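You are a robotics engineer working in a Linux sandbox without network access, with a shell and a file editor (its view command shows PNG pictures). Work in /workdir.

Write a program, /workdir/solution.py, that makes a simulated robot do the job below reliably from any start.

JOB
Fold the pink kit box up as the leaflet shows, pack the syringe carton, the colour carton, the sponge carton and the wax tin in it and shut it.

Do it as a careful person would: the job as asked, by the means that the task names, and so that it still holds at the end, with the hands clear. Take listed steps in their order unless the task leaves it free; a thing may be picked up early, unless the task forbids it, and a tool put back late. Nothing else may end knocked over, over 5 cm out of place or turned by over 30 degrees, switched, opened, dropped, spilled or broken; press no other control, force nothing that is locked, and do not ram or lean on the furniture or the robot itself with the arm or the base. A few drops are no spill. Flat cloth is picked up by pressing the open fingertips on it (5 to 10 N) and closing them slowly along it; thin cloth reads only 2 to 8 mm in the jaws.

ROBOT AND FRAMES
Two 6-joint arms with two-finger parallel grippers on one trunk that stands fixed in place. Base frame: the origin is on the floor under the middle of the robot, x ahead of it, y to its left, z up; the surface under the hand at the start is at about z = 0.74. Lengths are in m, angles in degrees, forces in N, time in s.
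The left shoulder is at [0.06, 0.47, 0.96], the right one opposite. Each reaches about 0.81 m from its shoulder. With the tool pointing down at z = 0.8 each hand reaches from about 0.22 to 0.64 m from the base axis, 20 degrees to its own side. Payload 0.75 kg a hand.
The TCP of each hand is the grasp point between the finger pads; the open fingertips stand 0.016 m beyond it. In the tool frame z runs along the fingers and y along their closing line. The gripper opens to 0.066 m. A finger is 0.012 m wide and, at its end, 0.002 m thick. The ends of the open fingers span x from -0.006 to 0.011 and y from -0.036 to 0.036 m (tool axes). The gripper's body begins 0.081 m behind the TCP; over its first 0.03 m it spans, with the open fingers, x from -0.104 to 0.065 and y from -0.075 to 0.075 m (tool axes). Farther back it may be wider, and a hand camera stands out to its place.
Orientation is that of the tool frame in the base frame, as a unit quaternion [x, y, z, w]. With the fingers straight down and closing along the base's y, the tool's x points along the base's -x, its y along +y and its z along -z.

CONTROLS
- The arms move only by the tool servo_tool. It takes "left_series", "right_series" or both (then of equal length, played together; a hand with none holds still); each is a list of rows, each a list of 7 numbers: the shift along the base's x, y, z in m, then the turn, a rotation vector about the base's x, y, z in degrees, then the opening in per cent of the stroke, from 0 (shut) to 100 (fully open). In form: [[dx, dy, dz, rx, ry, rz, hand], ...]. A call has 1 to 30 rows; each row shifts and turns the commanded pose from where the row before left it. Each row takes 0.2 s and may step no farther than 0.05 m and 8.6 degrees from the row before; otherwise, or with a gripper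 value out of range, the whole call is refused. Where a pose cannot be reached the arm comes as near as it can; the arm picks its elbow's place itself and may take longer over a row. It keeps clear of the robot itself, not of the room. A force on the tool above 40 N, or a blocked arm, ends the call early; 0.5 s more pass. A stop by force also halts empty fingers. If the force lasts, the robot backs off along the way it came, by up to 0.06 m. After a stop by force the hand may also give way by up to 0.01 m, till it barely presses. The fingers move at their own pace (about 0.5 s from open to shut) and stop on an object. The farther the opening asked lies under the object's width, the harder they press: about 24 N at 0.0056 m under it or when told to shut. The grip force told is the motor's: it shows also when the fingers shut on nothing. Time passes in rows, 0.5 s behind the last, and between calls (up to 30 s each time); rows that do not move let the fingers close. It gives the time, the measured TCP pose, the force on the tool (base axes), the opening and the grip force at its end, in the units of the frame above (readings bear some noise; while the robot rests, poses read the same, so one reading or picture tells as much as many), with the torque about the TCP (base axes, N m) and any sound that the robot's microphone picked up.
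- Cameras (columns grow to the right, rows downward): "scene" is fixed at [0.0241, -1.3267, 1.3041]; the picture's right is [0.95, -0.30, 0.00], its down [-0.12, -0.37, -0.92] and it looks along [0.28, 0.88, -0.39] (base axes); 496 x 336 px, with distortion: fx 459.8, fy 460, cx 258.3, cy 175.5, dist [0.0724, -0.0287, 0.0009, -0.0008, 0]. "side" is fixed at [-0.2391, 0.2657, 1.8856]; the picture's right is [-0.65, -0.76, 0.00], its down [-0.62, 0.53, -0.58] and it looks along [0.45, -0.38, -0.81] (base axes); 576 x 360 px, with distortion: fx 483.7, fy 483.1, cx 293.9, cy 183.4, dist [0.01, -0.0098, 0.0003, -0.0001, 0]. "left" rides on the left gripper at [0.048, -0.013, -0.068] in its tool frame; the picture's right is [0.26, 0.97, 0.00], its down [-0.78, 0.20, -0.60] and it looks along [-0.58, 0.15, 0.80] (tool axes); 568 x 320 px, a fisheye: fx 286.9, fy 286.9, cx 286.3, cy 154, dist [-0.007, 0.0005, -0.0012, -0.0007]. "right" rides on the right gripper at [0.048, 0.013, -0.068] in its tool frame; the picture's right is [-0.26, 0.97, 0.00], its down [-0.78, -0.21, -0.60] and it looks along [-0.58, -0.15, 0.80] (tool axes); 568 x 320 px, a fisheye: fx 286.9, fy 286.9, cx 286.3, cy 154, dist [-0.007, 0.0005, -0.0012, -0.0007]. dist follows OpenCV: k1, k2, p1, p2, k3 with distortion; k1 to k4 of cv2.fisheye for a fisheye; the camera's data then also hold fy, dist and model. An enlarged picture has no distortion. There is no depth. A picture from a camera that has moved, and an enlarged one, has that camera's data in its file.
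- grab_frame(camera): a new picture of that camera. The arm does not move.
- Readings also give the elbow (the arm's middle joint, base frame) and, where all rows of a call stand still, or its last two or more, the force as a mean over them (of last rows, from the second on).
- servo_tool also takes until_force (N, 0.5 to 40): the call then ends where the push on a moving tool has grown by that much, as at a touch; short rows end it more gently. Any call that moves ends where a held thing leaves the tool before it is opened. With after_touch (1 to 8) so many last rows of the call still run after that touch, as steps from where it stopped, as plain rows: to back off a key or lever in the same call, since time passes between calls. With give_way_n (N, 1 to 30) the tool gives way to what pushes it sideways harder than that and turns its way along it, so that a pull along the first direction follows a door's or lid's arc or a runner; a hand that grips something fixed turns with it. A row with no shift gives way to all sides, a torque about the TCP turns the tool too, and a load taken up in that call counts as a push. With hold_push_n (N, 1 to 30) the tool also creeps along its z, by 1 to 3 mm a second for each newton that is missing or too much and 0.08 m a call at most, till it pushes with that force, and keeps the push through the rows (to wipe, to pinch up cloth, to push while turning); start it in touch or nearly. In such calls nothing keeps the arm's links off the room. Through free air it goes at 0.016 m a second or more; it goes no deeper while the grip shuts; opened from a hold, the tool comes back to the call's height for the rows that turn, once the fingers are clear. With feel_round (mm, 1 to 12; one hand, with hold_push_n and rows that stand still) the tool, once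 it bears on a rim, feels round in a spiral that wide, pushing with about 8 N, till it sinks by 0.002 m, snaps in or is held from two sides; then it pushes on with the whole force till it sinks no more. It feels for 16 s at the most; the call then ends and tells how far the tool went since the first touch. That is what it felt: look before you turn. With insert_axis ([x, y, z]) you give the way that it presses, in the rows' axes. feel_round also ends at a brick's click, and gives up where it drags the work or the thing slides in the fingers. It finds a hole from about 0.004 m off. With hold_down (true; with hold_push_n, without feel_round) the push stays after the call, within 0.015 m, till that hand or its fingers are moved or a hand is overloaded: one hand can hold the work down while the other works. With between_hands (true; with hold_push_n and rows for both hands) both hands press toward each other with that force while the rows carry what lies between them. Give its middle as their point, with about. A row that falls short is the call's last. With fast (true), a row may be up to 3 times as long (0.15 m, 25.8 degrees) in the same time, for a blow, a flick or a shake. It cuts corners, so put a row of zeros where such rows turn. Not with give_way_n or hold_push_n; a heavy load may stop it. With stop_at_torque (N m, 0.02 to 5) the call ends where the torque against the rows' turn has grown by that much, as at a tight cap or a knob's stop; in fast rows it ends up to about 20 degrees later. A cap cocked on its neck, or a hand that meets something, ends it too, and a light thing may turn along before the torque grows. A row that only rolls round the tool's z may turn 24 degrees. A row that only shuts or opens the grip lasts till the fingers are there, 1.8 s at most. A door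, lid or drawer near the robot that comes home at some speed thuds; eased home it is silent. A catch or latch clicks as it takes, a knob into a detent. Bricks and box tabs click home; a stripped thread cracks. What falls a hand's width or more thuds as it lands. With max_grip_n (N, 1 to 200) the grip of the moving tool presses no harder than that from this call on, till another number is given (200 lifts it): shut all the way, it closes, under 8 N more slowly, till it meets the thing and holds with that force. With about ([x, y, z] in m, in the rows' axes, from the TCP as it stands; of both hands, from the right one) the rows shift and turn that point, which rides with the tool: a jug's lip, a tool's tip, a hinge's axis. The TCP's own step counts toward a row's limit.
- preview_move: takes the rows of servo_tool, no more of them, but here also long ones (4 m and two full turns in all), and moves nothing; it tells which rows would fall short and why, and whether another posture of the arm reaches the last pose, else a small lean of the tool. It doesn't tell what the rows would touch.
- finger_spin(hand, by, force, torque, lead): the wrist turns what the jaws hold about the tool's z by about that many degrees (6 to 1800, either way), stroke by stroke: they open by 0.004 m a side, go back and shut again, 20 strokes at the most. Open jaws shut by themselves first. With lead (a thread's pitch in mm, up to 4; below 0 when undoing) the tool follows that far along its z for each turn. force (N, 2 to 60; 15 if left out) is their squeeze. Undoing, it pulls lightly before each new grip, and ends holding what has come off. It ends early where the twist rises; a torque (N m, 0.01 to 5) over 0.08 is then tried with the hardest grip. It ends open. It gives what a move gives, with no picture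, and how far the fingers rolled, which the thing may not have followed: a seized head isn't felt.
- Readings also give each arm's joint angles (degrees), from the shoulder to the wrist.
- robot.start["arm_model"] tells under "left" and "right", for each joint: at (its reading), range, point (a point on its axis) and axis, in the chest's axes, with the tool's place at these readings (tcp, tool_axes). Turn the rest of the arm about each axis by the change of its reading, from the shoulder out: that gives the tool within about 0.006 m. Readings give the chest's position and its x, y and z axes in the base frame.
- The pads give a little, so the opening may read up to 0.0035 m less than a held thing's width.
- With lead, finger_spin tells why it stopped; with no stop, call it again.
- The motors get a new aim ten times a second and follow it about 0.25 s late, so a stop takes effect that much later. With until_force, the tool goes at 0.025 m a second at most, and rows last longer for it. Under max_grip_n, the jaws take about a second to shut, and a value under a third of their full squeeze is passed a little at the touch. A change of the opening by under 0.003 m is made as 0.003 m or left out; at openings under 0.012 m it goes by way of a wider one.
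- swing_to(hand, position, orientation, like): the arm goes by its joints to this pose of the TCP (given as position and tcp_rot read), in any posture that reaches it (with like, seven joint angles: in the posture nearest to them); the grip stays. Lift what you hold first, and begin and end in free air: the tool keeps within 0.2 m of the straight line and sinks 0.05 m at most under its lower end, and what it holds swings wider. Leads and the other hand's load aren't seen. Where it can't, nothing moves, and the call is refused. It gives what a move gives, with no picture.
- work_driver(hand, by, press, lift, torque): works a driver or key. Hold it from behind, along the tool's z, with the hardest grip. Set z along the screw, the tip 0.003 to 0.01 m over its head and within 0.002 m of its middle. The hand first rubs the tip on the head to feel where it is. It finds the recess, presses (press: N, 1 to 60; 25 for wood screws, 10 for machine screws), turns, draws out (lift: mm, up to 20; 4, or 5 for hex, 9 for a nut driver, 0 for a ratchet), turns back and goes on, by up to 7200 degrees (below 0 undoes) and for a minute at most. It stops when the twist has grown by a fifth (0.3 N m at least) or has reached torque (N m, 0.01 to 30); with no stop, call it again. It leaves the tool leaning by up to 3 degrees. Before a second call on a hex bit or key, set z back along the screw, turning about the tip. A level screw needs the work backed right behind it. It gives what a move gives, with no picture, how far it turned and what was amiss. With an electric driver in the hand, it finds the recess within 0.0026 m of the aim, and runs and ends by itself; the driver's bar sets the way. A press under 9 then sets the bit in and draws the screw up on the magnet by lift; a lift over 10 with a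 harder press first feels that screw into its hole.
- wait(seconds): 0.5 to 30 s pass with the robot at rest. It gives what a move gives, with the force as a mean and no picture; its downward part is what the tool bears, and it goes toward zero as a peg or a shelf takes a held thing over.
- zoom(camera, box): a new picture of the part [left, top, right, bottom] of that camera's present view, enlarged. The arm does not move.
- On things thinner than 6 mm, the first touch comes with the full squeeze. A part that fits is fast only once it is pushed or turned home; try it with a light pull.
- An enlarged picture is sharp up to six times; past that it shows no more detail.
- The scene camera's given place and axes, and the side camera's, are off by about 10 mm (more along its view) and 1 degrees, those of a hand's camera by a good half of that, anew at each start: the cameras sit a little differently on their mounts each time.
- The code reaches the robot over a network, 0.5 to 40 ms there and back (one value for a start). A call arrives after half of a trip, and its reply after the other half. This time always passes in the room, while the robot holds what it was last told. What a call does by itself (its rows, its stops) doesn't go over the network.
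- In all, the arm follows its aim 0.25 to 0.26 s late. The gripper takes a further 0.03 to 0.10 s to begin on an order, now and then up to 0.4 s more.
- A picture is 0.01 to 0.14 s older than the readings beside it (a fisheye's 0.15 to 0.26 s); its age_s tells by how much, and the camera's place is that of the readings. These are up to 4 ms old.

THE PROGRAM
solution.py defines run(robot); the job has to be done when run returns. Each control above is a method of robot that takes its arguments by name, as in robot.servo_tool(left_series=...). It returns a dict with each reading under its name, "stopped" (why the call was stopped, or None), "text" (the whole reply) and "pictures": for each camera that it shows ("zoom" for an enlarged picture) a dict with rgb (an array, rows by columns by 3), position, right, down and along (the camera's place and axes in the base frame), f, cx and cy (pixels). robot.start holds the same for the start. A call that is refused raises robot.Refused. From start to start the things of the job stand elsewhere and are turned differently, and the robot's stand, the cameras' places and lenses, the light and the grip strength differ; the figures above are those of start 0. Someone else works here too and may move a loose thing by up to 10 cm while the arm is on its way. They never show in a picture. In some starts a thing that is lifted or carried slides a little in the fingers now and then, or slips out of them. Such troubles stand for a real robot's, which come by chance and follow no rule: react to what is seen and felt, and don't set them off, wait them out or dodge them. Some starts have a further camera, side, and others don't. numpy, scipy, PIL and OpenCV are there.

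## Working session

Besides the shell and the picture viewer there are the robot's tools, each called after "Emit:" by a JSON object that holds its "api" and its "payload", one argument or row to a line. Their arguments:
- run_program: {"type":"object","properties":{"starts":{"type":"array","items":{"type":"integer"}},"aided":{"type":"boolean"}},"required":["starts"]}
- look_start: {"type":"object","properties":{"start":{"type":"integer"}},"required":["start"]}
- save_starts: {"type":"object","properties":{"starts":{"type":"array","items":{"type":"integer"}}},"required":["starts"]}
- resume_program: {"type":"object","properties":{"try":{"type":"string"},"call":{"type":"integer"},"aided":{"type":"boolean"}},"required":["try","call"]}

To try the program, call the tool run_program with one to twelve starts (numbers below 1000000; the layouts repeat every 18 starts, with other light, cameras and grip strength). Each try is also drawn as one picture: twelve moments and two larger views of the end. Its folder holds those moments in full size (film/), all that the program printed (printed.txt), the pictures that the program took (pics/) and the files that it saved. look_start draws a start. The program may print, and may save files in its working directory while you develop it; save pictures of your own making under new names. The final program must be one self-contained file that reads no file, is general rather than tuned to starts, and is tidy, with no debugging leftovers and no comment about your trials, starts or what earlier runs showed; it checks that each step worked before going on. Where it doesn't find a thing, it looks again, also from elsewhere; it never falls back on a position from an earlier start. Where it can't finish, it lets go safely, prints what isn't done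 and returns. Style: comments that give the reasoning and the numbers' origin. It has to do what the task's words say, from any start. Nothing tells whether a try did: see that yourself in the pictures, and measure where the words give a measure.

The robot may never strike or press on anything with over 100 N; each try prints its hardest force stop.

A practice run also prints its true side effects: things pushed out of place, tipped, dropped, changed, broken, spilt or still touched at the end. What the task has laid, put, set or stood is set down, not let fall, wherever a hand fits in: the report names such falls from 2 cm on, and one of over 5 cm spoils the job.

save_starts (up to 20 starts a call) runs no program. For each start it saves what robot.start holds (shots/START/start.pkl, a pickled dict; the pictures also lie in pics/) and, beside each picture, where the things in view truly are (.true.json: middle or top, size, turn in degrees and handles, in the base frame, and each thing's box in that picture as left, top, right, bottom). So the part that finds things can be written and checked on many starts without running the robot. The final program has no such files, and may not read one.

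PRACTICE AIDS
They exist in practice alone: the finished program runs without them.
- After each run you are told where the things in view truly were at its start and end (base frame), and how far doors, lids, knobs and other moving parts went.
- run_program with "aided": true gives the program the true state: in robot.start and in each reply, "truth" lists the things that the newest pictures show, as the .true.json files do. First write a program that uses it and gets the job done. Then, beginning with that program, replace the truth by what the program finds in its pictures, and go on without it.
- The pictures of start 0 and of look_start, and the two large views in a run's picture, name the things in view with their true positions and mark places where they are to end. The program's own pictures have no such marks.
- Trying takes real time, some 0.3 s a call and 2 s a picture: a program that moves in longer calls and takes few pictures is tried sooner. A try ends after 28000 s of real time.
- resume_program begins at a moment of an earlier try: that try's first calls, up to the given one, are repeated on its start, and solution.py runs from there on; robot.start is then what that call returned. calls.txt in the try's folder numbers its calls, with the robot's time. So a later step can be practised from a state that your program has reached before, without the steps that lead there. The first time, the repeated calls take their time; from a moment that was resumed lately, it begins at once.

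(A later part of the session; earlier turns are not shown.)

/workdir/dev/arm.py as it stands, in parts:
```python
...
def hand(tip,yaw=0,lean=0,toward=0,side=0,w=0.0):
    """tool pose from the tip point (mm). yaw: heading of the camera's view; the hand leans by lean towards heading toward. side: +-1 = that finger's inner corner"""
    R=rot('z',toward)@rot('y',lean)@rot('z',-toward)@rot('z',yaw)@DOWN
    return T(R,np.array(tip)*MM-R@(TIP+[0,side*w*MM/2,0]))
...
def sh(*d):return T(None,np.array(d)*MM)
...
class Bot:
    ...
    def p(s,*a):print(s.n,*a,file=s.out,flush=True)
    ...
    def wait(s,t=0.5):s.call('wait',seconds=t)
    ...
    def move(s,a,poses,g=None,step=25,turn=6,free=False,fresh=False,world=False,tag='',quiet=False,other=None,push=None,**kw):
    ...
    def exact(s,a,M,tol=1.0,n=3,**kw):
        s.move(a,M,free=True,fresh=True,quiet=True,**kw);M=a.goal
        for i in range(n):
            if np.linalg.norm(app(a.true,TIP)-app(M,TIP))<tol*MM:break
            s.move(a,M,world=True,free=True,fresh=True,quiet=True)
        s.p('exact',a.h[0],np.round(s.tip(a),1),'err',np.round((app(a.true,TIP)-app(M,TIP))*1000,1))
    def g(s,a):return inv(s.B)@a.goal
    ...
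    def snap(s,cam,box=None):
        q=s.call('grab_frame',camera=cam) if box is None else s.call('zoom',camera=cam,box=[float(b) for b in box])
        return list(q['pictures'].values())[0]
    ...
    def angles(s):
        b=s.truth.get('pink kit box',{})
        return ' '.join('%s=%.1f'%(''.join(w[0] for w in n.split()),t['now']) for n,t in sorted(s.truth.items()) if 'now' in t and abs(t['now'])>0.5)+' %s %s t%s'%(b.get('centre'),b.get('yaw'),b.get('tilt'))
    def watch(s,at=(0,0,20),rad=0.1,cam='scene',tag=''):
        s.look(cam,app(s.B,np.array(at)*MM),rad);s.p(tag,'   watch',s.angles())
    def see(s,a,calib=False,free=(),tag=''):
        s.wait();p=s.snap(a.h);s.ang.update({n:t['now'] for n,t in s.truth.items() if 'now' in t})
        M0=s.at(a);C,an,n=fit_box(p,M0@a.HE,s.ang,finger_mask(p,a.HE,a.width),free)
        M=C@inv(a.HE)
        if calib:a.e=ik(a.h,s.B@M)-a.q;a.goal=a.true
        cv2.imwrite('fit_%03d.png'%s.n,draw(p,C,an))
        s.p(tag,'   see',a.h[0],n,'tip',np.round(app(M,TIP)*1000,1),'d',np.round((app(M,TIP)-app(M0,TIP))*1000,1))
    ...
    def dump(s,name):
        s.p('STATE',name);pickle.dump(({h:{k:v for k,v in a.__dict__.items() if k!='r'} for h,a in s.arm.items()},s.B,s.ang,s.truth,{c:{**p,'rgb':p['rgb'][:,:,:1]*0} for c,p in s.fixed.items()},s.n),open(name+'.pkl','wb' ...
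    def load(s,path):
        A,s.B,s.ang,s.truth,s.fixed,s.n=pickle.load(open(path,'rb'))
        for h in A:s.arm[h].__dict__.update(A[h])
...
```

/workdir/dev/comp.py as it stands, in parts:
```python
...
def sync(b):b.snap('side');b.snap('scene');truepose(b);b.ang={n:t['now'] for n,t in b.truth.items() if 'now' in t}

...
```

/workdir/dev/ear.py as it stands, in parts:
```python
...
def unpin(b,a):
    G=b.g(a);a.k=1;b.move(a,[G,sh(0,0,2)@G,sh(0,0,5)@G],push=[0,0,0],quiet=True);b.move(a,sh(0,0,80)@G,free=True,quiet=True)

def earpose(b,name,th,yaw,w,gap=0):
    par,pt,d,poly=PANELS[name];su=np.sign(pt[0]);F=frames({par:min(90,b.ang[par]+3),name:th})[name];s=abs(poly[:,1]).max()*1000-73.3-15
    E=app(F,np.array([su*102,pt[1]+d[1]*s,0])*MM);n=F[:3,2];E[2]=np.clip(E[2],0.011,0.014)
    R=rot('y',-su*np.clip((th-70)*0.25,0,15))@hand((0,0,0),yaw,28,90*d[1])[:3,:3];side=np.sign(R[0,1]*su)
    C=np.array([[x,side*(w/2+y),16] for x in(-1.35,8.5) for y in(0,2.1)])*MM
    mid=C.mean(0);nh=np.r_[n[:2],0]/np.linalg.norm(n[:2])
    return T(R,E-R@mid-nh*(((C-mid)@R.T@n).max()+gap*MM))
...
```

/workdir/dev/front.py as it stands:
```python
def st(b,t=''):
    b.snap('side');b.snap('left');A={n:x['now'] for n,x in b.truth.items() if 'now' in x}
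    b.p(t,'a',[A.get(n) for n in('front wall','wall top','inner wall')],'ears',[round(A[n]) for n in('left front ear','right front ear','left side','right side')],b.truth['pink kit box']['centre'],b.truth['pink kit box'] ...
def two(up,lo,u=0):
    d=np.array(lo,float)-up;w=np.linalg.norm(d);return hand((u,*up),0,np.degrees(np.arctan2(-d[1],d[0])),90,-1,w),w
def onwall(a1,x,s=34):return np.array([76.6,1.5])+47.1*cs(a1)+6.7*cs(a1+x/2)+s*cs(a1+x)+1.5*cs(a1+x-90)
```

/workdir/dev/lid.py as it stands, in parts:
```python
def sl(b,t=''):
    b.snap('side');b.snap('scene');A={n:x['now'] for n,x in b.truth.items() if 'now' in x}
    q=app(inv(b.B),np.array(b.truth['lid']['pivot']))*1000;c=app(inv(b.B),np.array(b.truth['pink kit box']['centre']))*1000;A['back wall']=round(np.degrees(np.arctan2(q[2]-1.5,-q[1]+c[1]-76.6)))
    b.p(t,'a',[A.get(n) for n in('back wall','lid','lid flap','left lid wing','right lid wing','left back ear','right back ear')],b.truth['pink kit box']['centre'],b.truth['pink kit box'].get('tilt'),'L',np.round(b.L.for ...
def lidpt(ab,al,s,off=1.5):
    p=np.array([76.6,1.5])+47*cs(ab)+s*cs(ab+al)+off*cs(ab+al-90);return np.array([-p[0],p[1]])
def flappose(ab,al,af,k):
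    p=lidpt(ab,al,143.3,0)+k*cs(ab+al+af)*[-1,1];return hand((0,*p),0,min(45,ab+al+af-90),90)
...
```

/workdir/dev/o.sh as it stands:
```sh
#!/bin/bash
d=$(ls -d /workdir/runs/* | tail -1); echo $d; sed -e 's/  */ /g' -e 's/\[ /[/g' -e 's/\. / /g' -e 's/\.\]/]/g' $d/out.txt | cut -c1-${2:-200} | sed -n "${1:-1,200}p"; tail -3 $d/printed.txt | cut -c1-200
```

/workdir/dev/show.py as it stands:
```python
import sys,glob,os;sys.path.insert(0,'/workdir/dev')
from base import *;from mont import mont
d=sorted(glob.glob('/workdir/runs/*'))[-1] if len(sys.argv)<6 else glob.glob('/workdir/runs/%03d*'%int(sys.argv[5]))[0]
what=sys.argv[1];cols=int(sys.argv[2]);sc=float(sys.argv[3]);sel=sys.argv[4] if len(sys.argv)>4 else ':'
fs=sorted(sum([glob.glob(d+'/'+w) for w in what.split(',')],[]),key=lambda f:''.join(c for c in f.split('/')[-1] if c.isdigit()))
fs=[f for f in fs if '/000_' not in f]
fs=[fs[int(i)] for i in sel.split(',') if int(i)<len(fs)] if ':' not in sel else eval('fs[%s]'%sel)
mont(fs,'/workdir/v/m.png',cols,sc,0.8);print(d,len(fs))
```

View /workdir/start0/pics/000_side.png

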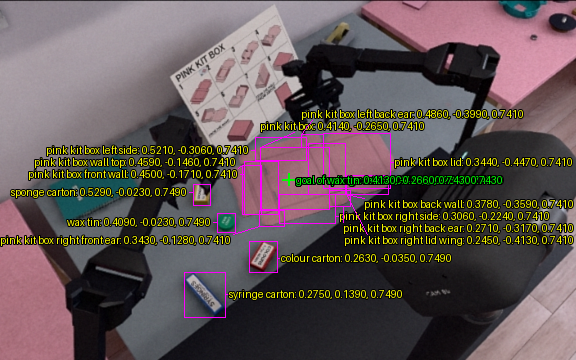

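```bash
cd /workdir/dev
./o.sh 1,80 170; ls ../runs/044_start4 ../runs/044_start4/film; python3 show.py 'pics/*zoom.png' 3 0.6 : 44
```

```text
/workdir/runs/045_start4
784 see l 94 tip [-4.9 56.7 75 ] d [-2.2 -4.3 0.5]
792 exact l [-0.3 62.5 50.9] err [-0.3 1 -2.1]
793 hold l tip [-0.4 62.9 44.6] err [-0.4 1.4 -4.9] F [-0 1 12] w 0.0 G 20.7 
799 see r 24 tip [-36.4 -104.5 67.6] d [8.1 -6.7 1.4]
802 swept r tip [-45.9 -97.5 15 ] err [1.4 -0 3.1] F [2 2 -2] w 25.9 G 0.2 
804 fw=90.0 iw=94.6 lbe=80.9 lfe=89.6 llw=98.5 ls=89.0 lf=98.8 rbe=79.5 rfe=89.6 rlw=94.3 rs=89.0 wt=84.5 [0.386, -0.032, 0.741] 177.0 t0
805 swept r tip [-53.4 -42.1 10.2] err [3.2 -0.8 1.9] F [1 1 -0] w 25.9 G 0.2 
807 fw=89.5 iw=94.5 lbe=80.9 lfe=89.6 llw=98.5 ls=89.0 lf=98.8 rbe=135.2 rfe=89.6 rlw=94.3 rs=89.0 wt=84.6 [0.386, -0.03, 0.741] 177.0 t0
812 fw=89.4 iw=94.5 lbe=80.9 lfe=89.6 llw=98.5 ls=89.0 lf=98.8 rbe=80.9 rfe=89.6 rlw=94.3 rs=89.0 wt=84.6 [0.386, -0.03, 0.741] 177.0 t0
816 see r 56 tip [42.4 -95.8 68.9] d [1.1 -0.7 0.6]
819 swept r tip [45.4 -97.2 12.2] err [-1.9 0.2 0.3] F [1 0 0] w 25.9 G 0.1 
821 fw=89.4 iw=94.5 lbe=80.9 lfe=89.6 llw=98.5 ls=89.0 lf=98.8 rbe=80.9 rfe=89.6 rlw=94.3 rs=89.0 wt=84.6 [0.386, -0.03, 0.741] 177.0 t0
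822 swept r tip [56.1 -43.1 9.6] err [-0.5 -1.8 1.3] F [-5 -5 7] w 26.3 G 0.6 
824 fw=89.4 iw=94.5 lbe=138.1 lfe=89.6 llw=98.4 ls=89.0 lf=98.8 rbe=80.8 rfe=89.6 rlw=94.3 rs=89.0 wt=84.6 [0.391, -0.025, 0.741] 179.0 t0
829 fw=89.4 iw=94.5 lbe=82.6 lfe=89.6 llw=98.4 ls=89.0 lf=98.8 rbe=80.8 rfe=89.6 rlw=94.3 rs=89.0 wt=84.6 [0.391, -0.025, 0.742] 179.0 t0
831 STATE s1
835 exact r [-1.4 -264.1 20.9] err [-1.4 -0.1 0.6]
836 grip r tip [-0.5 -266 18.5] err [-0.5 -2 -1.7] F [0 -1 0] w 8.1 G 0.0 
837 lift r tip [0.4 -249.7 79.9] err [0.4 -2.8 -1.5] F [-2 -4 0] w 2.2 G 10.1 
839 a [13, 9.8, 98.1, 98.4, 94.2, 82.6, 80.8] [0.391, -0.025, 0.742] 1 L [-1 0 11]
840 lift r tip [3.3 -189.4 151.8] err [3.3 -3.1 -2 ] F [-2 -5 1] w 2.2 G 10.7 
842 a [23, 32.2, 81.4, 98.4, 94.2, 82.6, 80.8] [0.392, -0.023, 0.741] 0 L [1 -1 12]
848 a [6, 11.8, 93.4, 98.4, 94.2, 82.6, 80.8] [0.392, -0.024, 0.741] 0 L [0 0 12]
849 STATE s2
851 push r tip [1.4 -185.8 106.3] err [1.4 3.2 2.5] F [0 -1 -1] w 0.0 G 21.7 
853 a [5, 12.3, 93.4, 98.4, 94.2, 82.6, 80.7] [0.393, 0.026, 0.741] 0 L [-0 -1 1]
854 push r tip [0.8 -126.5 103.6] err [0.8 2.6 -2.4] F [-1 -1 1] w 0.0 G 21.7 
856 a [5, 12.3, 93.4, 98.4, 94.2, 82.6, 80.7] [0.393, 0.026, 0.741] 0 L [2 0 1]
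857 push r tip [1.6 -91.1 80.4] err [1.6 0.7 -1.8] F [-2 -0 1] w 0.0 G 21.5 
859 a [5, 12.3, 94.4, 98.4, 94.2, 82.6, 80.7] [0.394, 0.03, 0.742] 0 L [0 -0 -1]
860 push r tip [-0.3 -71.6 59.8] err [-0.3 -0.6 -3.7] F [-2 -2 2] w 0.0 G 21.2 
863 a [4, 12.3, 97.1, 98.4, 94.2, 82.6, 80.7] [0.395, 0.053, 0.743] 1 L [-0 1 1]
864 push r tip [0.9 -56.8 103.4] err [0.9 0.4 -2.5] F [-0 0 -1] w 0.0 G 21.6 
866 a [6, 12.3, 97.1, 98.4, 94.2, 82.4, 80.7] [0.395, 0.053, 0.741] 0 L [0 1 1]
867 push r tip [2.9 -27 136.6] err [2.9 -0.3 -4.3] F [0 -0 -1] w 0.0 G 21.2 
869 a [6, 12.3, 97.1, 98.4, 94.2, 82.4, 80.7] [0.395, 0.053, 0.741] 0 L [-1 0 0]
870 push r tip [0.3 0.7 110.9] err [0.3 -1.2 -7.3] F [-2 -2 0] w 0.0 G 21.3 
872 a [6, 12.3, 97.1, 98.4, 94.2, 82.4, 80.7] [0.395, 0.053, 0.741] 0 L [0 1 1]
873 push r tip [0.7 17.1 84.7] err [0.7 -0.9 -7.6] F [-1 -1 0] w 0.0 G 20.8 
875 a [6, 12.3, 97.1, 98.4, 94.2, 82.4, 80.7] [0.395, 0.053, 0.741] 0 L [0 -0 -0]
876 push r tip [0.4 21.9 71 ] err [0.4 -1.3 -7.6] F [-2 -2 1] w 0.0 G 21.4 
878 a [6, 12.3, 97.1, 98.4, 94.2, 82.4, 80.7] [0.395, 0.053, 0.741] 0 L [0 0 1]
879 push r tip [1.9 24.3 60.8] err [1.9 -1.5 -7 ] F [-2 -2 2] w 0.0 G 21.1 
881 a [6, 12.3, 97.1, 98.4, 94.2, 82.4, 80.7] [0.395, 0.053, 0.741] 0 L [-1 -1 0]
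882 watch bw=5.8 fw=89.4 iw=94.7 lbe=82.4 lfe=89.6 llw=98.4 ls=89.0 l=12.3 lf=97.1 rbe=80.7 rfe=89.6 rlw=94.2 rs=89.0 wt=84.3 [0.395, 0.053, 0.741] 180.0 t0
882 STATE s3
../runs/044_start4:
calls.txt
film
film.png
fit_626.png
fit_652.png
fit_677.png
fit_706.png
fit_730.png
fit_757.png
fit_782.png
out.txt
pics
printed.txt
s1.pkl
s2.pkl
s3.pkl
solution.py

../runs/044_start4/film:
00_749s.png
01_835s.png
02_873s.png
03_962s.png
04_1028s.png
05_1085s.png
06_1107s.png
07_1119s.png
08_1129s.png
09_1134s.png
10_1137s.png
11_1138s.png
/workdir/runs/044_start4 1
```

View /workdir/v/m.png

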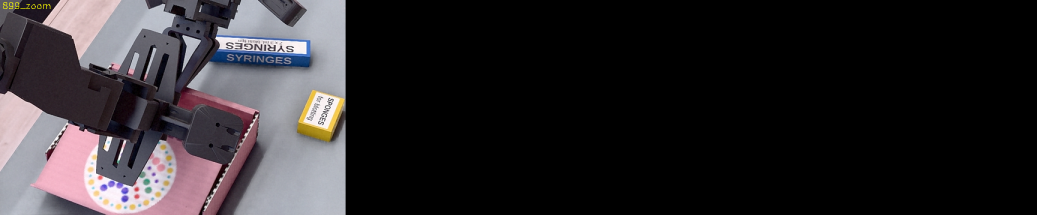

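```bash
cd /workdir/dev; cat > e34.py <<'E'
def ear2(b,a,name,yaw,end=158,wait=30):
    sync(b);th0=b.ang.get(name,0);W=lambda th:float(np.clip(40-th*0.3,26,50));P=lambda th,gap=0:earpose(b,name,th,yaw,W(th),gap)
    b.move(a,sh(0,0,60)@P(th0,9),g=W(th0),free=True,quiet=True);b.see(a,False)
    b.move(a,P(th0,9),step=15,free=True,quiet=True)
    ts=np.linspace(th0,end,10);b.move(a,[P(t) for t in ts],g=[W(t) for t in ts],tag='swept');x=0
    for i in range(3):
        b.snap(a.h);b.snap('side');now=b.truth[name]['now'];b.p(now,b.truth['pink kit box']['centre'])
        if now>end-4:break
        x+=(end-now)*0.55;b.move(a,[P(end,-x)]*3,tag='more')
    b.wait(wait)
    b.move(a,[P(t) for t in np.linspace(end,70,8)],quiet=True);b.move(a,sh(0,0,60)@P(70),quiet=True);sync(b);b.p(b.angles())
def hold(b):
    L=b.L;H=lambda z:hand((0,72,z),0,45,90)
    b.move(L,H(80),g=0,free=True,quiet=True);b.exact(L,H(55));b.move(L,[H(z) for z in(52,50,50,50)],push=[0,-1,-14],tag='hold')
def main(b):
    b.load('/workdir/runs/044_start4/s1.pkl');R,L=b.R,b.L;L.side=R.side=0
    b.move(R,hand((0,-200,140),0,0),free=True,quiet=True);hold(b)
    b.move(R,hand((0,-180,140),-90,20,-90),g=40,free=True,quiet=True)
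    for n in('right back ear','left back ear'):ear2(b,R,n,-90)
    b.move(R,hand((0,-200,140),0,0),free=True,quiet=True);b.dump('s1');af=b.ang['lid flap']
    b.move(R,flappose(0,0,af,60),g=36,free=True,quiet=True);b.exact(R,flappose(0,0,af,19),2,step=12)
    b.move(R,[b.g(R)]*7,g=0,max_grip_n=10,tag='grip')
    for t in(20,40,60):b.move(R,[flappose(x*0.88,x*0.12,af,19) for x in(t-14,t-7,t)],step=12,tag='lift');sl(b)
    b.wait(5);b.move(R,[flappose(x*0.92,x*0.08,af,19) for x in(45,32)],step=12,quiet=True)
    b.move(R,[b.g(R)]*3,g=36,max_grip_n=200,quiet=True);b.move(R,flappose(28,2,af,80),quiet=True);sl(b)
    b.move(R,[hand((0,-300,190),0,0),hand((0,-300,110),0,45,-90)],g=0,quiet=True);sync(b);b.dump('s2')
E
./mk.sh base.py vis.py arm.py comp.py ear.py front.py lid.py e34.py
```

```text
(no output)
```

Emit:
{"api": "resume_program", "payload": {
  "try": "044_start4",
  "call": 778,
  "aided": true
}}

```text
start 4: the program ran to its end; ended at 1224 s after 84 calls; force stops 0; side effects: kit box roll is still touched; picture: runs/046_start4/film.png
truly, at the start (base frame, m): pink kit box middle [0.4, -0.085, 0.741], turned 175.0 degrees; syringe carton middle [0.437, 0.173, 0.749], turned -162.0 degrees; pink kit box inside top [0.4, -0.087, 0.743], turned 175.0 degrees; colour carton middle [0.324, 0.275, 0.749], turned -94.0 degrees; sponge carton middle [0.541, 0.097, 0.749], turned -90.0 degrees; wax tin middle [0.625, 0.196, 0.749], turned 97.0 degrees; pink kit box right side middle [0.285, -0.075, 0.741], turned to 0.0 degrees (shut 90.0, open 0.0); pink kit box right back ear middle [0.277, -0.174, 0.741], turned to 0.0 degrees (shut 90.0, open 0.0); pink kit box back wall middle [0.391, -0.185, 0.741], turned to -0.0 degrees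 (shut 90.0, open 0.0); pink kit box front wall middle [0.409, 0.014, 0.741], turned to -0.0 degrees (shut 90.0, open 0.0); pink kit box right front ear middle [0.295, 0.027, 0.741], turned to -0.0 degrees (shut 90.0, open 0.0); pink kit box wall top middle [0.412, 0.041, 0.741], turned to -0.0 degrees (shut 90.0, open 0.0); pink kit box left side middle [0.515, -0.096, 0.741], turned to 0.0 degrees (shut 90.0, open 0.0); pink kit box inner wall middle [0.414, 0.068, 0.741], turned to 0.0 degrees (shut 90.0, open 0.0); pink kit box right lid wing middle [0.278, -0.274, 0.741], turned to 0.0 degrees (shut 90.0, open 0.0); pink kit box lid middle [0.383, -0.28, 0.741], turned to 0.0 degrees (shut 90.0, open 0.0)
truly, at the end (base frame, m): pink kit box middle [0.391, -0.027, 0.741], turned -180.0 degrees; syringe carton middle [0.437, 0.173, 0.749], turned -162.0 degrees; pink kit box inside top [0.391, -0.029, 0.743], turned -180.0 degrees; colour carton middle [0.324, 0.275, 0.749], turned -94.0 degrees; sponge carton middle [0.541, 0.097, 0.749], turned -90.0 degrees; wax tin middle [0.625, 0.196, 0.749], turned 97.0 degrees; pink kit box wall top middle [0.391, 0.046, 0.789], turned to 84.7 degrees (shut 90.0, open 0.0); pink kit box front wall middle [0.391, 0.05, 0.765], turned to 90.1 degrees (shut 90.0, open 0.0); pink kit box inner wall middle [0.391, 0.042, 0.766], turned to 94.4 degrees (shut 90.0, open 0.0); pink kit box right front ear middle [0.328, 0.046, 0.766], turned to 89.7 degrees (shut 90.0, open 0.0); pink kit box left front ear middle [0.454, 0.047, 0.766], turned to 89.7 degrees (shut 90.0, open 0.0); pink kit box lid flap middle [0.392, -0.268, 0.829], turned to 92.2 degrees (shut 90.0, open 0.0); pink kit box right side middle [0.3, -0.027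, 0.765], turned to 89.0 degrees (shut 90.0, open 0.0); pink kit box left side middle [0.483, -0.027, 0.765], turned to 89.0 degrees (shut 90.0, open 0.0); pink kit box lid middle [0.392, -0.214, 0.78], turned to 20.6 degrees (shut 90.0, open 0.0); pink kit box left lid wing middle [0.477, -0.208, 0.797], turned to 98.4 degrees (shut 90.0, open 0.0)
truly, parts that move: pink kit box right side turns from 90 (shut) to 0 (open) degrees: 0 at the start, 0 to 89.1 on the way, 89 at the end; pink kit box right back ear turns from 90 (shut) to 0 (open) degrees: 0 at the start, 0 to 166.3 on the way, 99.8 at the end; pink kit box back wall turns from 90 (shut) to 0 (open) degrees: -0 at the start, -0 to -0 on the way, -0 at the end; pink kit box front wall turns from 90 (shut) to 0 (open) degrees: -0 at the start, -0 to 90.6 on the way, 90.1 at the end; pink kit box right front ear turns from 90 (shut) to 0 (open) degrees: -0 at the start, -0 to 90.2 on the way, 89.7 at the end; pink kit box wall top turns from 90 (shut) to 0 (open) degrees: -0 at the start, -0 to 84.8 on the way, 84.7 at the end; pink kit box left side turns from 90 (shut) to 0 (open) degrees: 0 at the start, 0 to 89 on the way, 89 at the end; pink kit box inner wall turns from 90 (shut) to 0 (open) degrees: 0 at the start, 0 to 94.6 on the way, 94.4 at the end
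```

```bash
cd /workdir/dev; ./o.sh 1,80 190
```

```text
/workdir/runs/046_start4
790 exact l [0.9 72.5 56 ] err [0.9 0.5 1 ]
791 hold l tip [1.8 72.2 48.8] err [1.8 0.2 -1.2] F [-2 1 15] w 0.0 G 20.9 
799 see r 31 tip [-42.5 -98.2 65.7] d [2 0.6 -0.1]
802 swept r tip [-56.3 -40.2 10.1] err [4.1 -1.1 1.8] F [3 1 0] w 25.9 G 0.1 
804 148.8 [0.386, -0.031, 0.741]
805 more r tip [-57.1 -39.5 10.3] err [8 -2.3 2 ] F [3 1 -0] w 25.9 G 0.0 
807 150.6 [0.386, -0.031, 0.741]
808 more r tip [-60.9 -38 10.5] err [8 -2.4 2.2] F [2 1 -1] w 25.9 G 0.0 
810 156.2 [0.386, -0.031, 0.741]
815 fw=90.4 iw=94.5 lbe=80.9 lfe=89.6 llw=98.5 ls=89.0 lf=98.8 rbe=99.8 rfe=89.9 rlw=94.3 rs=89.0 wt=84.8 [0.386, -0.031, 0.741] 177.0 t0
821 see r 84 tip [43.4 -98.1 70.2] d [0.1 -0.4 1.9]
824 swept r tip [58.4 -38.5 9.4] err [-2 0.6 1.1] F [-6 -5 9] w 26.3 G 0.3 
826 148.1 [0.39, -0.028, 0.741]
827 more r tip [60.8 -35.3 8.9] err [-4.7 1.7 0.6] F [-4 -4 8] w 26.3 G 0.7 
829 153.4 [0.39, -0.028, 0.741]
830 more r tip [63.8 -33.2 8.8] err [-4 2.9 0.6] F [-6 -5 8] w 26.3 G 0.3 
832 158.1 [0.39, -0.028, 0.741]
837 fw=89.9 iw=94.4 lbe=95.2 lfe=89.6 llw=98.4 ls=89.0 lf=98.8 rbe=99.8 rfe=90.0 rlw=94.3 rs=89.0 wt=84.7 [0.391, -0.028, 0.741] 180.0 t0
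839 STATE s1
843 exact r [-0.9 -263.5 21.5] err [-0.9 0.5 1.2]
844 grip r tip [-0.8 -265.8 19.2] err [-0.8 -1.9 -1.1] F [0 1 1] w 2.6 G 7.5 
845 lift r tip [-0.5 -249.6 79.6] err [-0.5 -2.6 -1.7] F [-2 -3 1] w 2.2 G 10.6 
847 a [12, 10.1, 98.2, 98.4, 94.2, 95.2, 99.8] [0.391, -0.028, 0.742] 0 L [0 0 13]
848 lift r tip [1.8 -214.4 131.6] err [1.8 -3.9 -1.6] F [-3 -5 2] w 2.2 G 10.8 
850 a [27, 14.6, 95.0, 98.4, 94.2, 95.2, 99.8] [0.392, -0.027, 0.741] 0 L [0 1 12]
851 lift r tip [2.7 -160.1 167.3] err [2.7 -1.1 -2.6] F [-4 -5 2] w 2.6 G 10.9 
853 a [23, 45.6, 69.5, 98.4, 94.2, 95.2, 99.8] [0.392, -0.026, 0.741] 0 L [-0 0 13]
859 a [7, 20.6, 92.2, 98.4, 94.2, 95.2, 99.8] [0.391, -0.027, 0.741] 0 L [-0 -1 13]
862 STATE s2
```

```bash
cd /workdir/dev
cat > e35.py <<'E'
def main(b):
    b.load('/workdir/runs/046_start4/s2.pkl');R,L=b.R,b.L;L.side=R.side=0
    H=lambda z:hand((0,61.5,z),0,45,90)
    unpin(b,L);b.move(L,H(70),free=True,quiet=True);b.exact(L,H(54));b.move(L,[H(z) for z in(51,49.5,49.5,49.5)],push=[0,-1,-14],tag='hold')
    P=lambda ab,al,l,s=105:hand((0,*lidpt(ab,al,s,3)),0,l,-90)
    b.move(R,[hand((0,-300,25),0,45,-90),hand((0,-235,25),0,45,-90),hand((0,-220,60),0,55,-90)],quiet=True);sl(b)
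    for x in((35,12,62,105),(60,10,65,80),(78,10,60,60),(90,12,55,60),(90,30,50,80),(90,50,45),(89,62,42)):
        b.move(R,P(*x),step=10,tag='push')
        sl(b)
    b.watch((0,50,50),0.12,'side');b.dump('s1')
    for x in((89,68,42),(89,73,42),(89,78,42),(89,82,42)):
        b.move(R,P(*x),step=4,tag='push');sl(b)
    b.watch((0,50,50),0.12,'side');b.watch((0,50,50),0.12);b.dump('s3')
E
./mk.sh base.py vis.py arm.py comp.py ear.py front.py lid.py e35.py
```

```text
(no output)
```

Emit:
{"api": "resume_program", "payload": {
  "try": "046_start4",
  "call": 862,
  "aided": true
}}

```text
start 4: the program ran to its end; ended at 1250 s after 47 calls; force stops 0; side effects: kit box lid is still touched; kit box roll is still touched; kit box flap is still touched; picture: runs/047_start4/film.png
truly, at the start (base frame, m): pink kit box middle [0.4, -0.085, 0.741], turned 175.0 degrees; syringe carton middle [0.437, 0.173, 0.749], turned -162.0 degrees; pink kit box inside top [0.4, -0.087, 0.743], turned 175.0 degrees; colour carton middle [0.324, 0.275, 0.749], turned -94.0 degrees; sponge carton middle [0.541, 0.097, 0.749], turned -90.0 degrees; wax tin middle [0.625, 0.196, 0.749], turned 97.0 degrees; pink kit box right side middle [0.285, -0.075, 0.741], turned to 0.0 degrees (shut 90.0, open 0.0); pink kit box right back ear middle [0.277, -0.174, 0.741], turned to 0.0 degrees (shut 90.0, open 0.0); pink kit box back wall middle [0.391, -0.185, 0.741], turned to -0.0 degrees (shut 90.0, open 0.0); pink kit box front wall middle [0.409, 0.014, 0.741], turned to -0.0 degrees (shut 90.0, open 0.0); pink kit box right front ear middle [0.295, 0.027, 0.741], turned to -0.0 degrees (shut 90.0, open 0.0); pink kit box wall top middle [0.412,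 0.041, 0.741], turned to -0.0 degrees (shut 90.0, open 0.0); pink kit box left side middle [0.515, -0.096, 0.741], turned to 0.0 degrees (shut 90.0, open 0.0); pink kit box inner wall middle [0.414, 0.068, 0.741], turned to 0.0 degrees (shut 90.0, open 0.0); pink kit box right lid wing middle [0.278, -0.274, 0.741], turned to 0.0 degrees (shut 90.0, open 0.0); pink kit box lid middle [0.383, -0.28, 0.741], turned to 0.0 degrees (shut 90.0, open 0.0)
truly, at the end (base frame, m): pink kit box middle [0.401, -0.019, 0.741], turned -177.0 degrees; syringe carton middle [0.437, 0.173, 0.749], turned -162.0 degrees; pink kit box inside top [0.401, -0.021, 0.743], turned -177.0 degrees; colour carton middle [0.324, 0.275, 0.749], turned -94.0 degrees; sponge carton middle [0.541, 0.097, 0.749], turned -90.0 degrees; wax tin middle [0.625, 0.196, 0.749], turned 97.0 degrees; pink kit box wall top middle [0.397, 0.054, 0.788], turned to 93.8 degrees (shut 90.0, open 0.0); pink kit box lid middle [0.401, -0.028, 0.817], turned to 65.3 degrees (shut 90.0, open 0.0); pink kit box lid flap middle [0.398, 0.043, 0.826], turned to 95.2 degrees (shut 90.0, open 0.0); pink kit box front wall middle [0.397, 0.057, 0.765], turned to 90.6 degrees (shut 90.0, open 0.0); pink kit box inner wall middle [0.397, 0.051, 0.765], turned to 86.6 degrees (shut 90.0, open 0.0); pink kit box left lid wing middle [0.485, -0.015, 0.802], turned to 98.4 degrees (shut 90.0, open 0.0); pink kit box right lid wing middle [0.315, -0.023, 0.801], turned to 94.2 degrees (shut 90.0, open 0.0); pink kit box back wall middle [0.404, -0.095, 0.765], turned to 91.5 degrees (shut 90.0, open 0.0); pink kit box left side middle [0.492, -0.015, 0.765], turned to 89.7 degrees (shut 90.0, open 0.0); pink kit box left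 back ear middle [0.471, -0.078, 0.765], turned to 114.6 degrees (shut 90.0, open 0.0)
truly, parts that move: pink kit box right side turns from 90 (shut) to 0 (open) degrees: 0 at the start, 0 to 89.1 on the way, 89 at the end; pink kit box right back ear turns from 90 (shut) to 0 (open) degrees: 0 at the start, 0 to 166.3 on the way, 99.8 at the end; pink kit box back wall turns from 90 (shut) to 0 (open) degrees: -0 at the start, -0 to 91.5 on the way, 91.5 at the end; pink kit box front wall turns from 90 (shut) to 0 (open) degrees: -0 at the start, -0 to 90.6 on the way, 90.6 at the end; pink kit box right front ear turns from 90 (shut) to 0 (open) degrees: -0 at the start, -0 to -0 on the way, -0 at the end; pink kit box wall top turns from 90 (shut) to 0 (open) degrees: -0 at the start, -0 to 93.8 on the way, 93.8 at the end; pink kit box left side turns from 90 (shut) to 0 (open) degrees: 0 at the start, 0 to 89.7 on the way, 89.7 at the end; pink kit box inner wall turns from 90 (shut) to 0 (open) degrees: 0 at the start, 0 to 94.6 on the way, 86.6 at the end
```

```bash
cd /workdir/dev; ./o.sh 1,80 190; python3 show.py 'pics/*zoom.png' 3 0.8
```

```text
/workdir/runs/047_start4
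869 exact l [-0.3 61.2 53.2] err [-0.3 -0.3 -0.8]
870 hold l tip [-2.7 61.8 45.9] err [-2.7 0.3 -3.6] F [0 1 16] w 0.0 G 20.3 
873 a [12, 26.2, 92.2, 98.4, 94.2, 95.2, 99.8] [0.391, -0.027, 0.741] 0 L [1 2 17]
874 push r tip [1.3 -186.6 103.5] err [1.3 2.3 0.3] F [-1 -1 -2] w 0.0 G 21.6 
876 a [19, 35.6, 92.2, 98.4, 94.2, 95.2, 99.8] [0.391, -0.027, 0.742] 0 L [1 2 17]
877 push r tip [2.5 -131.1 112.4] err [2.5 -0.8 -3.9] F [-1 -2 0] w 0.0 G 21.2 
879 a [30, 51.4, 92.2, 98.4, 94.2, 95.2, 99.8] [0.391, -0.027, 0.742] 0 L [1 1 17]
880 push r tip [1.2 -92.8 102.5] err [1.2 -1.3 -4.9] F [-2 -3 1] w 0.0 G 21.7 
882 a [49, 53.8, 92.2, 98.4, 94.2, 95.2, 99.8] [0.391, -0.027, 0.742] 0 L [1 0 16]
883 push r tip [2.5 -68.5 105.2] err [2.5 -1.4 -2.7] F [0 -2 -1] w 0.0 G 21.3 
885 a [63, 53.8, 92.2, 98.4, 94.2, 95.2, 99.8] [0.391, -0.027, 0.741] 0 L [0 1 16]
886 push r tip [2.2 -40.8 114.8] err [2.2 -1.6 -4.5] F [0 -2 -2] w 0.0 G 21.6 
888 a [77, 48.5, 92.2, 98.4, 94.2, 95.2, 99.8] [0.391, -0.027, 0.742] 0 L [1 1 16]
889 push r tip [2.4 -0.6 110.6] err [2.4 -2.5 -7.7] F [-2 -2 -0] w 0.0 G 21.5 
891 a [91, 51.2, 92.2, 98.4, 94.2, 95.2, 99.8] [0.391, -0.027, 0.742] 0 L [1 2 16]
892 push r tip [2.4 10.5 94.5] err [2.4 -2.5 -7.5] F [-2 -3 1] w 0.0 G 21.6 
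894 a [91, 63.0, 92.2, 98.4, 94.2, 95.2, 99.8] [0.391, -0.027, 0.742] 0 L [0 1 15]
895 watch bw=90.7 fw=90.5 iw=94.4 lbe=95.2 lfe=90.0 llw=98.4 ls=89.0 l=63.0 lf=92.2 rbe=99.8 rfe=90.0 rlw=94.2 rs=89.0 wt=84.7 [0.391, -0.027, 0.742] -180.0 t0
895 STATE s1
896 push r tip [2.9 14.1 89.8] err [2.9 -4 -2.5] F [-7 -13 10] w 0.0 G 21.1 
898 a [92, 65.5, 93.1, 98.4, 94.2, 95.2, 99.8] [0.392, -0.027, 0.742] 0 L [-1 4 16]
899 push r tip [6.4 17.6 89.2] err [6.4 -4 5.4] F [-9 -19 18] w 0.0 G 21.1 
901 a [92, 65.3, 94.1, 98.4, 94.2, 95.2, 99.8] [0.395, -0.024, 0.741] 0 L [-2 7 17]
902 push r tip [9.1 20.6 89.3] err [9.1 -3.6 14.2] F [-11 -23 23] w 0.0 G 21.6 
904 a [92, 65.3, 94.6, 98.4, 94.2, 95.2, 99.8] [0.398, -0.021, 0.741] 0 L [-0 7 17]
905 push r tip [11.6 23 89.3] err [11.6 -2.9 21.4] F [-12 -25 28] w 0.0 G 20.6 
907 a [92, 65.3, 95.2, 98.4, 94.2, 95.2, 99.8] [0.401, -0.019, 0.741] 0 L [-1 10 19]
908 watch bw=91.5 fw=90.6 iw=86.6 lbe=114.5 lfe=90.0 llw=98.4 ls=89.7 l=65.3 lf=95.2 rbe=99.8 rfe=90.0 rlw=94.2 rs=89.0 wt=93.8 [0.401, -0.019, 0.741] -177.0 t0
909 watch bw=91.5 fw=90.6 iw=86.6 lbe=114.5 lfe=90.0 llw=98.4 ls=89.7 l=65.3 lf=95.2 rbe=99.8 rfe=90.0 rlw=94.2 rs=89.0 wt=93.8 [0.401, -0.019, 0.741] -177.0 t0
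909 STATE s3
/workdir/runs/047_start4 3
```

View /workdir/v/m.png

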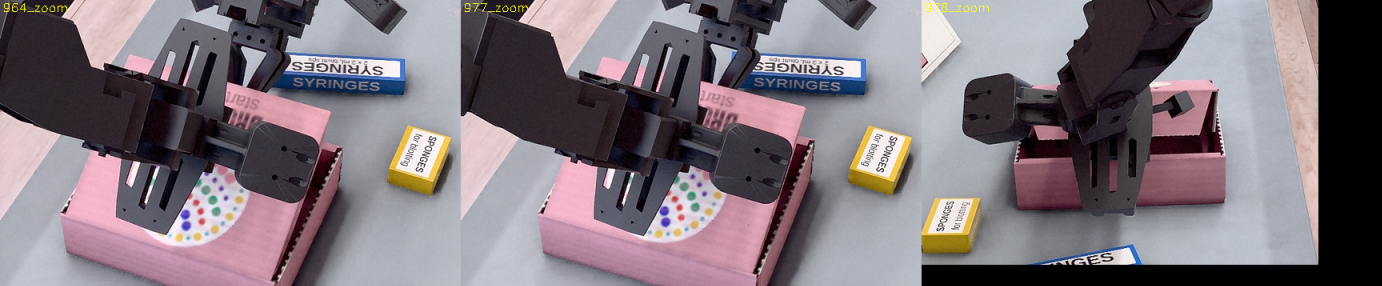

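```bash
cd /workdir/dev
cat > e36.py <<'E'
def main(b):
    b.load('/workdir/runs/046_start4/s1.pkl');R,L=b.R,b.L;L.side=R.side=0;af=b.ang['lid flap']
    H=lambda z:hand((0,74.5,z),0,45,90)
    unpin(b,L);b.move(L,H(70),free=True,quiet=True);b.exact(L,H(55));b.move(L,[H(z) for z in(52,50,50,50)],push=[0,-1,-12],tag='hold')
    b.move(R,flappose(0,0,af,60),g=36,free=True,quiet=True);b.exact(R,flappose(0,0,af,19),2,step=12)
    b.move(R,[b.g(R)]*7,g=0,max_grip_n=10,tag='grip')
    b.move(R,[flappose(x*0.8,x*0.2,af,19) for x in(5,12,20,28,35)],step=12,tag='lift');sl(b)
    b.wait(10);b.move(R,[flappose(x*0.8,x*0.2,af,19) for x in(27,18)],step=12,quiet=True)
    b.move(R,[b.g(R)]*3,g=36,max_grip_n=200,quiet=True);b.move(R,flappose(14,4,af,80),quiet=True);sl(b)
    b.move(R,[hand((0,-300,150),0,0),hand((0,-310,80),0,45,-90)],g=0,quiet=True);b.dump('s1')
    P=lambda ab,al,l,s=105:hand((0,*lidpt(ab,al,s,3)),0,l,-90)
    b.move(R,[hand((0,-300,14),0,45,-90),hand((0,-250,14),0,45,-90),hand((0,-236,45),0,55,-90)],step=12,quiet=True);sl(b)
    for x in((30,10,62,110),(55,12,65,85),(75,14,60,60),(90,16,55,45)):
        b.move(R,P(*x),step=10,tag='push');sl(b)
    b.wait(15)
    for x in((90,30,50,80),(89,50,45),(88,62,42)):
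        b.move(R,P(*x),step=10,tag='push');sl(b)
    b.dump('s2')
    for x in((87,70,42),(87,76,42),(87,82,42),(88,88,42),(89,92,42)):
        b.move(R,P(*x),step=4,tag='push');sl(b)
    b.watch((0,50,50),0.12,'side');b.dump('s3')
    b.move(R,sh(0,-20,70)@b.g(R),step=5,quiet=True);sl(b);b.wait(10);sl(b);b.watch((0,0,50),0.12,'side');b.watch((0,0,50),0.12)
E
./mk.sh base.py vis.py arm.py comp.py ear.py front.py lid.py e36.py
```

```text
(no output)
```

Emit:
{"api": "resume_program", "payload": {
  "try": "046_start4",
  "call": 839,
  "aided": true
}}

```text
start 4: the program ran to its end; ended at 1290 s after 78 calls; force stops 0; side effects: kit box front is still touched; kit box roll is still touched; kit box flap is still touched; kit box lid is still touched; picture: runs/048_start4/film.png
truly, at the start (base frame, m): pink kit box middle [0.4, -0.085, 0.741], turned 175.0 degrees; syringe carton middle [0.437, 0.173, 0.749], turned -162.0 degrees; pink kit box inside top [0.4, -0.087, 0.743], turned 175.0 degrees; colour carton middle [0.324, 0.275, 0.749], turned -94.0 degrees; sponge carton middle [0.541, 0.097, 0.749], turned -90.0 degrees; wax tin middle [0.625, 0.196, 0.749], turned 97.0 degrees; pink kit box right side middle [0.285, -0.075, 0.741], turned to 0.0 degrees (shut 90.0, open 0.0); pink kit box right back ear middle [0.277, -0.174, 0.741], turned to 0.0 degrees (shut 90.0, open 0.0); pink kit box back wall middle [0.391, -0.185, 0.741], turned to -0.0 degrees (shut 90.0, open 0.0); pink kit box front wall middle [0.409, 0.014, 0.741], turned to -0.0 degrees (shut 90.0, open 0.0); pink kit box right front ear middle [0.295, 0.027, 0.741], turned to -0.0 degrees (shut 90.0, open 0.0); pink kit box wall top middle [0.412,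 0.041, 0.741], turned to -0.0 degrees (shut 90.0, open 0.0); pink kit box left side middle [0.515, -0.096, 0.741], turned to 0.0 degrees (shut 90.0, open 0.0); pink kit box inner wall middle [0.414, 0.068, 0.741], turned to 0.0 degrees (shut 90.0, open 0.0); pink kit box right lid wing middle [0.278, -0.274, 0.741], turned to 0.0 degrees (shut 90.0, open 0.0); pink kit box lid middle [0.383, -0.28, 0.741], turned to 0.0 degrees (shut 90.0, open 0.0)
truly, at the end (base frame, m): pink kit box middle [0.4, -0.021, 0.741], turned -179.0 degrees; syringe carton middle [0.437, 0.173, 0.749], turned -162.0 degrees; pink kit box inside top [0.4, -0.023, 0.743], turned -179.0 degrees; colour carton middle [0.324, 0.275, 0.749], turned -94.0 degrees; sponge carton middle [0.541, 0.097, 0.749], turned -90.0 degrees; wax tin middle [0.625, 0.196, 0.749], turned 97.0 degrees; pink kit box wall top middle [0.399, 0.052, 0.789], turned to 77.4 degrees (shut 90.0, open 0.0); pink kit box lid flap middle [0.4, -0.01, 0.84], turned to 79.3 degrees (shut 90.0, open 0.0); pink kit box front wall middle [0.399, 0.055, 0.765], turned to 90.5 degrees (shut 90.0, open 0.0); pink kit box inner wall middle [0.399, 0.048, 0.767], turned to 101.5 degrees (shut 90.0, open 0.0); pink kit box lid middle [0.401, -0.081, 0.81], turned to 111.4 degrees (shut 90.0, open 0.0); pink kit box right front ear middle [0.336, 0.051, 0.766], turned to 90.2 degrees (shut 90.0, open 0.0); pink kit box right lid wing middle [0.317, -0.069, 0.797], turned to 100.3 degrees (shut 90.0, open 0.0); pink kit box left lid wing middle [0.483, -0.067, 0.798], turned to 103.3 degrees (shut 90.0, open 0.0); pink kit box left side middle [0.492, -0.02, 0.765], turned to 88.6 degrees (shut 90.0, open 0.0); pink kit box right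 side middle [0.308, -0.022, 0.765], turned to 88.7 degrees (shut 90.0, open 0.0)
truly, parts that move: pink kit box right side turns from 90 (shut) to 0 (open) degrees: 0 at the start, 0 to 89.1 on the way, 88.7 at the end; pink kit box right back ear turns from 90 (shut) to 0 (open) degrees: 0 at the start, 0 to 167.2 on the way, 167.2 at the end; pink kit box back wall turns from 90 (shut) to 0 (open) degrees: -0 at the start, -0 to 36.5 on the way, 36.4 at the end; pink kit box front wall turns from 90 (shut) to 0 (open) degrees: -0 at the start, -0 to 90.6 on the way, 90.5 at the end; pink kit box right front ear turns from 90 (shut) to 0 (open) degrees: -0 at the start, -0 to 90.2 on the way, 90.2 at the end; pink kit box wall top turns from 90 (shut) to 0 (open) degrees: -0 at the start, -0 to 84.8 on the way, 77.4 at the end; pink kit box left side turns from 90 (shut) to 0 (open) degrees: 0 at the start, 0 to 89 on the way, 88.6 at the end; pink kit box inner wall turns from 90 (shut) to 0 (open) degrees: 0 at the start, 0 to 101.5 on the way, 101.5 at the end
```

```bash
cd /workdir/dev; ./o.sh 1,80 190; python3 show.py 'pics/*zoom.png' 3 0.8
```

```text
/workdir/runs/048_start4
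850 exact l [-0.6 74.6 54.8] err [-0.6 0.1 -0.2]
851 hold l tip [0.2 75.4 46.8] err [0.2 0.9 -3.2] F [-2 3 13] w 0.0 G 20.8 
857 exact r [0 -263.5 19.4] err [0 0.5 -0.9]
858 grip r tip [-0.5 -264.8 19.4] err [-0.5 -0.8 -0.9] F [-0 -0 1] w 8.1 G 0.1 
859 lift r tip [2.5 -227.8 117.6] err [2.5 -5.5 -1.9] F [-3 -5 1] w 2.2 G 10.4 
861 a [23, 15.4, 99.5, 98.4, 94.2, 95.2, 99.8] [0.392, -0.029, 0.743] 1 L [-2 1 13]
867 a [3, 1.7, 97.5, 98.4, 94.2, 95.2, 99.8] [0.392, -0.028, 0.741] 0 L [-1 -0 13]
868 STATE s1
871 a [6, 12.6, 97.5, 98.4, 94.2, 95.2, 99.7] [0.398, -0.022, 0.741] 0 L [-2 7 17]
872 push r tip [17.2 -217.2 104.6] err [17.2 -13.7 11.2] F [1 -10 8] w 0.0 G 21.2 
874 a [-1, 46.7, 97.5, 98.4, 94.2, 95.2, 99.7] [0.398, -0.021, 0.741] 0 L [-2 7 17]
875 push r tip [5.6 -138.4 125.9] err [5.6 1.1 8.8] F [-1 -2 0] w 0.0 G 21.4 
877 a [17, 62.3, 97.4, 98.4, 94.2, 95.2, 99.7] [0.398, -0.021, 0.741] 0 L [-2 7 15]
878 push r tip [1.8 -93.7 103.5] err [1.8 -0.8 -3.3] F [-2 -3 2] w 0.0 G 20.9 
880 a [19, 85.3, 97.4, 98.4, 94.2, 95.1, 99.7] [0.398, -0.021, 0.741] 0 L [-1 4 17]
881 push r tip [10.1 -72.8 92.3] err [10.1 -5.7 -0.3] F [-0 -5 3] w 0.0 G 21.2 
883 a [29, 91.5, 97.4, 103.6, 100.6, 138.6, 144.6] [0.398, -0.021, 0.741] 0 L [-3 6 15]
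885 push r tip [5 -41.6 114.6] err [5 -2.4 -4.7] F [-0 -2 -1] w 0.0 G 21.4 
887 a [34, 94.6, 97.4, 106.3, 102.2, 148.8, 154.9] [0.398, -0.021, 0.741] 0 L [-1 6 14]
888 push r tip [2.9 -2.6 112 ] err [2.9 -2.4 -7.6] F [-2 -3 1] w 0.0 G 21.0 
890 a [36, 106.7, 97.4, 106.6, 102.2, 161.4, 154.9] [0.398, -0.021, 0.741] 0 L [-1 6 14]
891 push r tip [2.7 8.9 96.2] err [2.7 -2.3 -7.4] F [-2 -3 1] w 0.0 G 21.4 
893 a [36, 115.3, 97.4, 106.5, 102.1, 166.1, 154.9] [0.398, -0.021, 0.741] 0 L [-2 5 14]
893 STATE s2
894 push r tip [2.9 15 85.9] err [2.9 -1.4 -6.3] F [-1 -2 2] w 0.0 G 21.3 
896 a [36, 120.4, 97.4, 106.4, 101.8, 169.5, 154.9] [0.398, -0.021, 0.741] 0 L [-1 5 16]
897 push r tip [2.8 19.5 77.3] err [2.8 -1 -4.7] F [-2 -3 4] w 0.0 G 21.8 
899 a [37, 123.6, 97.4, 105.6, 105.6, 172.0, 154.9] [0.398, -0.021, 0.741] 0 L [-2 6 14]
900 push r tip [2.5 24 70.7] err [2.5 0.6 -0.7] F [-3 -5 8] w 0.0 G 21.8 
902 a [39, 124.6, 97.4, 114.7, 114.5, 172.0, 154.9] [0.398, -0.021, 0.741] 0 L [-0 5 14]
903 push r tip [2.7 26.9 67.6] err [2.7 0.6 8.8] F [-9 -16 19] w 0.0 G 21.5 
905 a [42, 124.3, 97.4, 121.0, 121.1, 172.0, 154.9] [0.398, -0.021, 0.741] 0 L [-1 4 14]
906 push r tip [4.1 29.4 66.3] err [4.1 1.8 16.6] F [-10 -18 24] w 0.0 G 21.4 
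908 a [44, 123.6, 97.4, 123.3, 125.8, 172.0, 154.9] [0.4, -0.021, 0.741] 0 L [-2 6 16]
909 watch bw=36.4 fw=90.5 iw=100.8 lbe=172.0 lfe=90.8 llw=123.4 ls=88.5 l=123.6 lf=97.4 rbe=154.9 rfe=90.0 rlw=126.0 rs=88.7 wt=78.2 [0.4, -0.021, 0.741] -179.0 t0
909 STATE s3
912 a [31, 112.0, 81.6, 103.3, 100.3, 172.0, 154.9] [0.4, -0.021, 0.741] 0 L [-1 5 14]
915 a [31, 111.4, 79.3, 103.3, 100.3, 172.0, 154.9] [0.4, -0.021, 0.741] 0 L [-2 5 15]
916 watch bw=36.4 fw=90.5 iw=101.5 lbe=172.0 lfe=90.8 llw=103.3 ls=88.6 l=111.4 lf=79.3 rbe=154.9 rfe=90.0 rlw=100.3 rs=88.7 wt=77.4 [0.4, -0.021, 0.741] -179.0 t0
917 watch bw=36.4 fw=90.5 iw=101.5 lbe=172.0 lfe=90.8 llw=103.3 ls=88.6 l=111.4 lf=79.3 rbe=167.2 rfe=90.0 rlw=100.3 rs=88.7 wt=77.4 [0.4, -0.021, 0.741] -179.0 t0
/workdir/runs/048_start4 3
```

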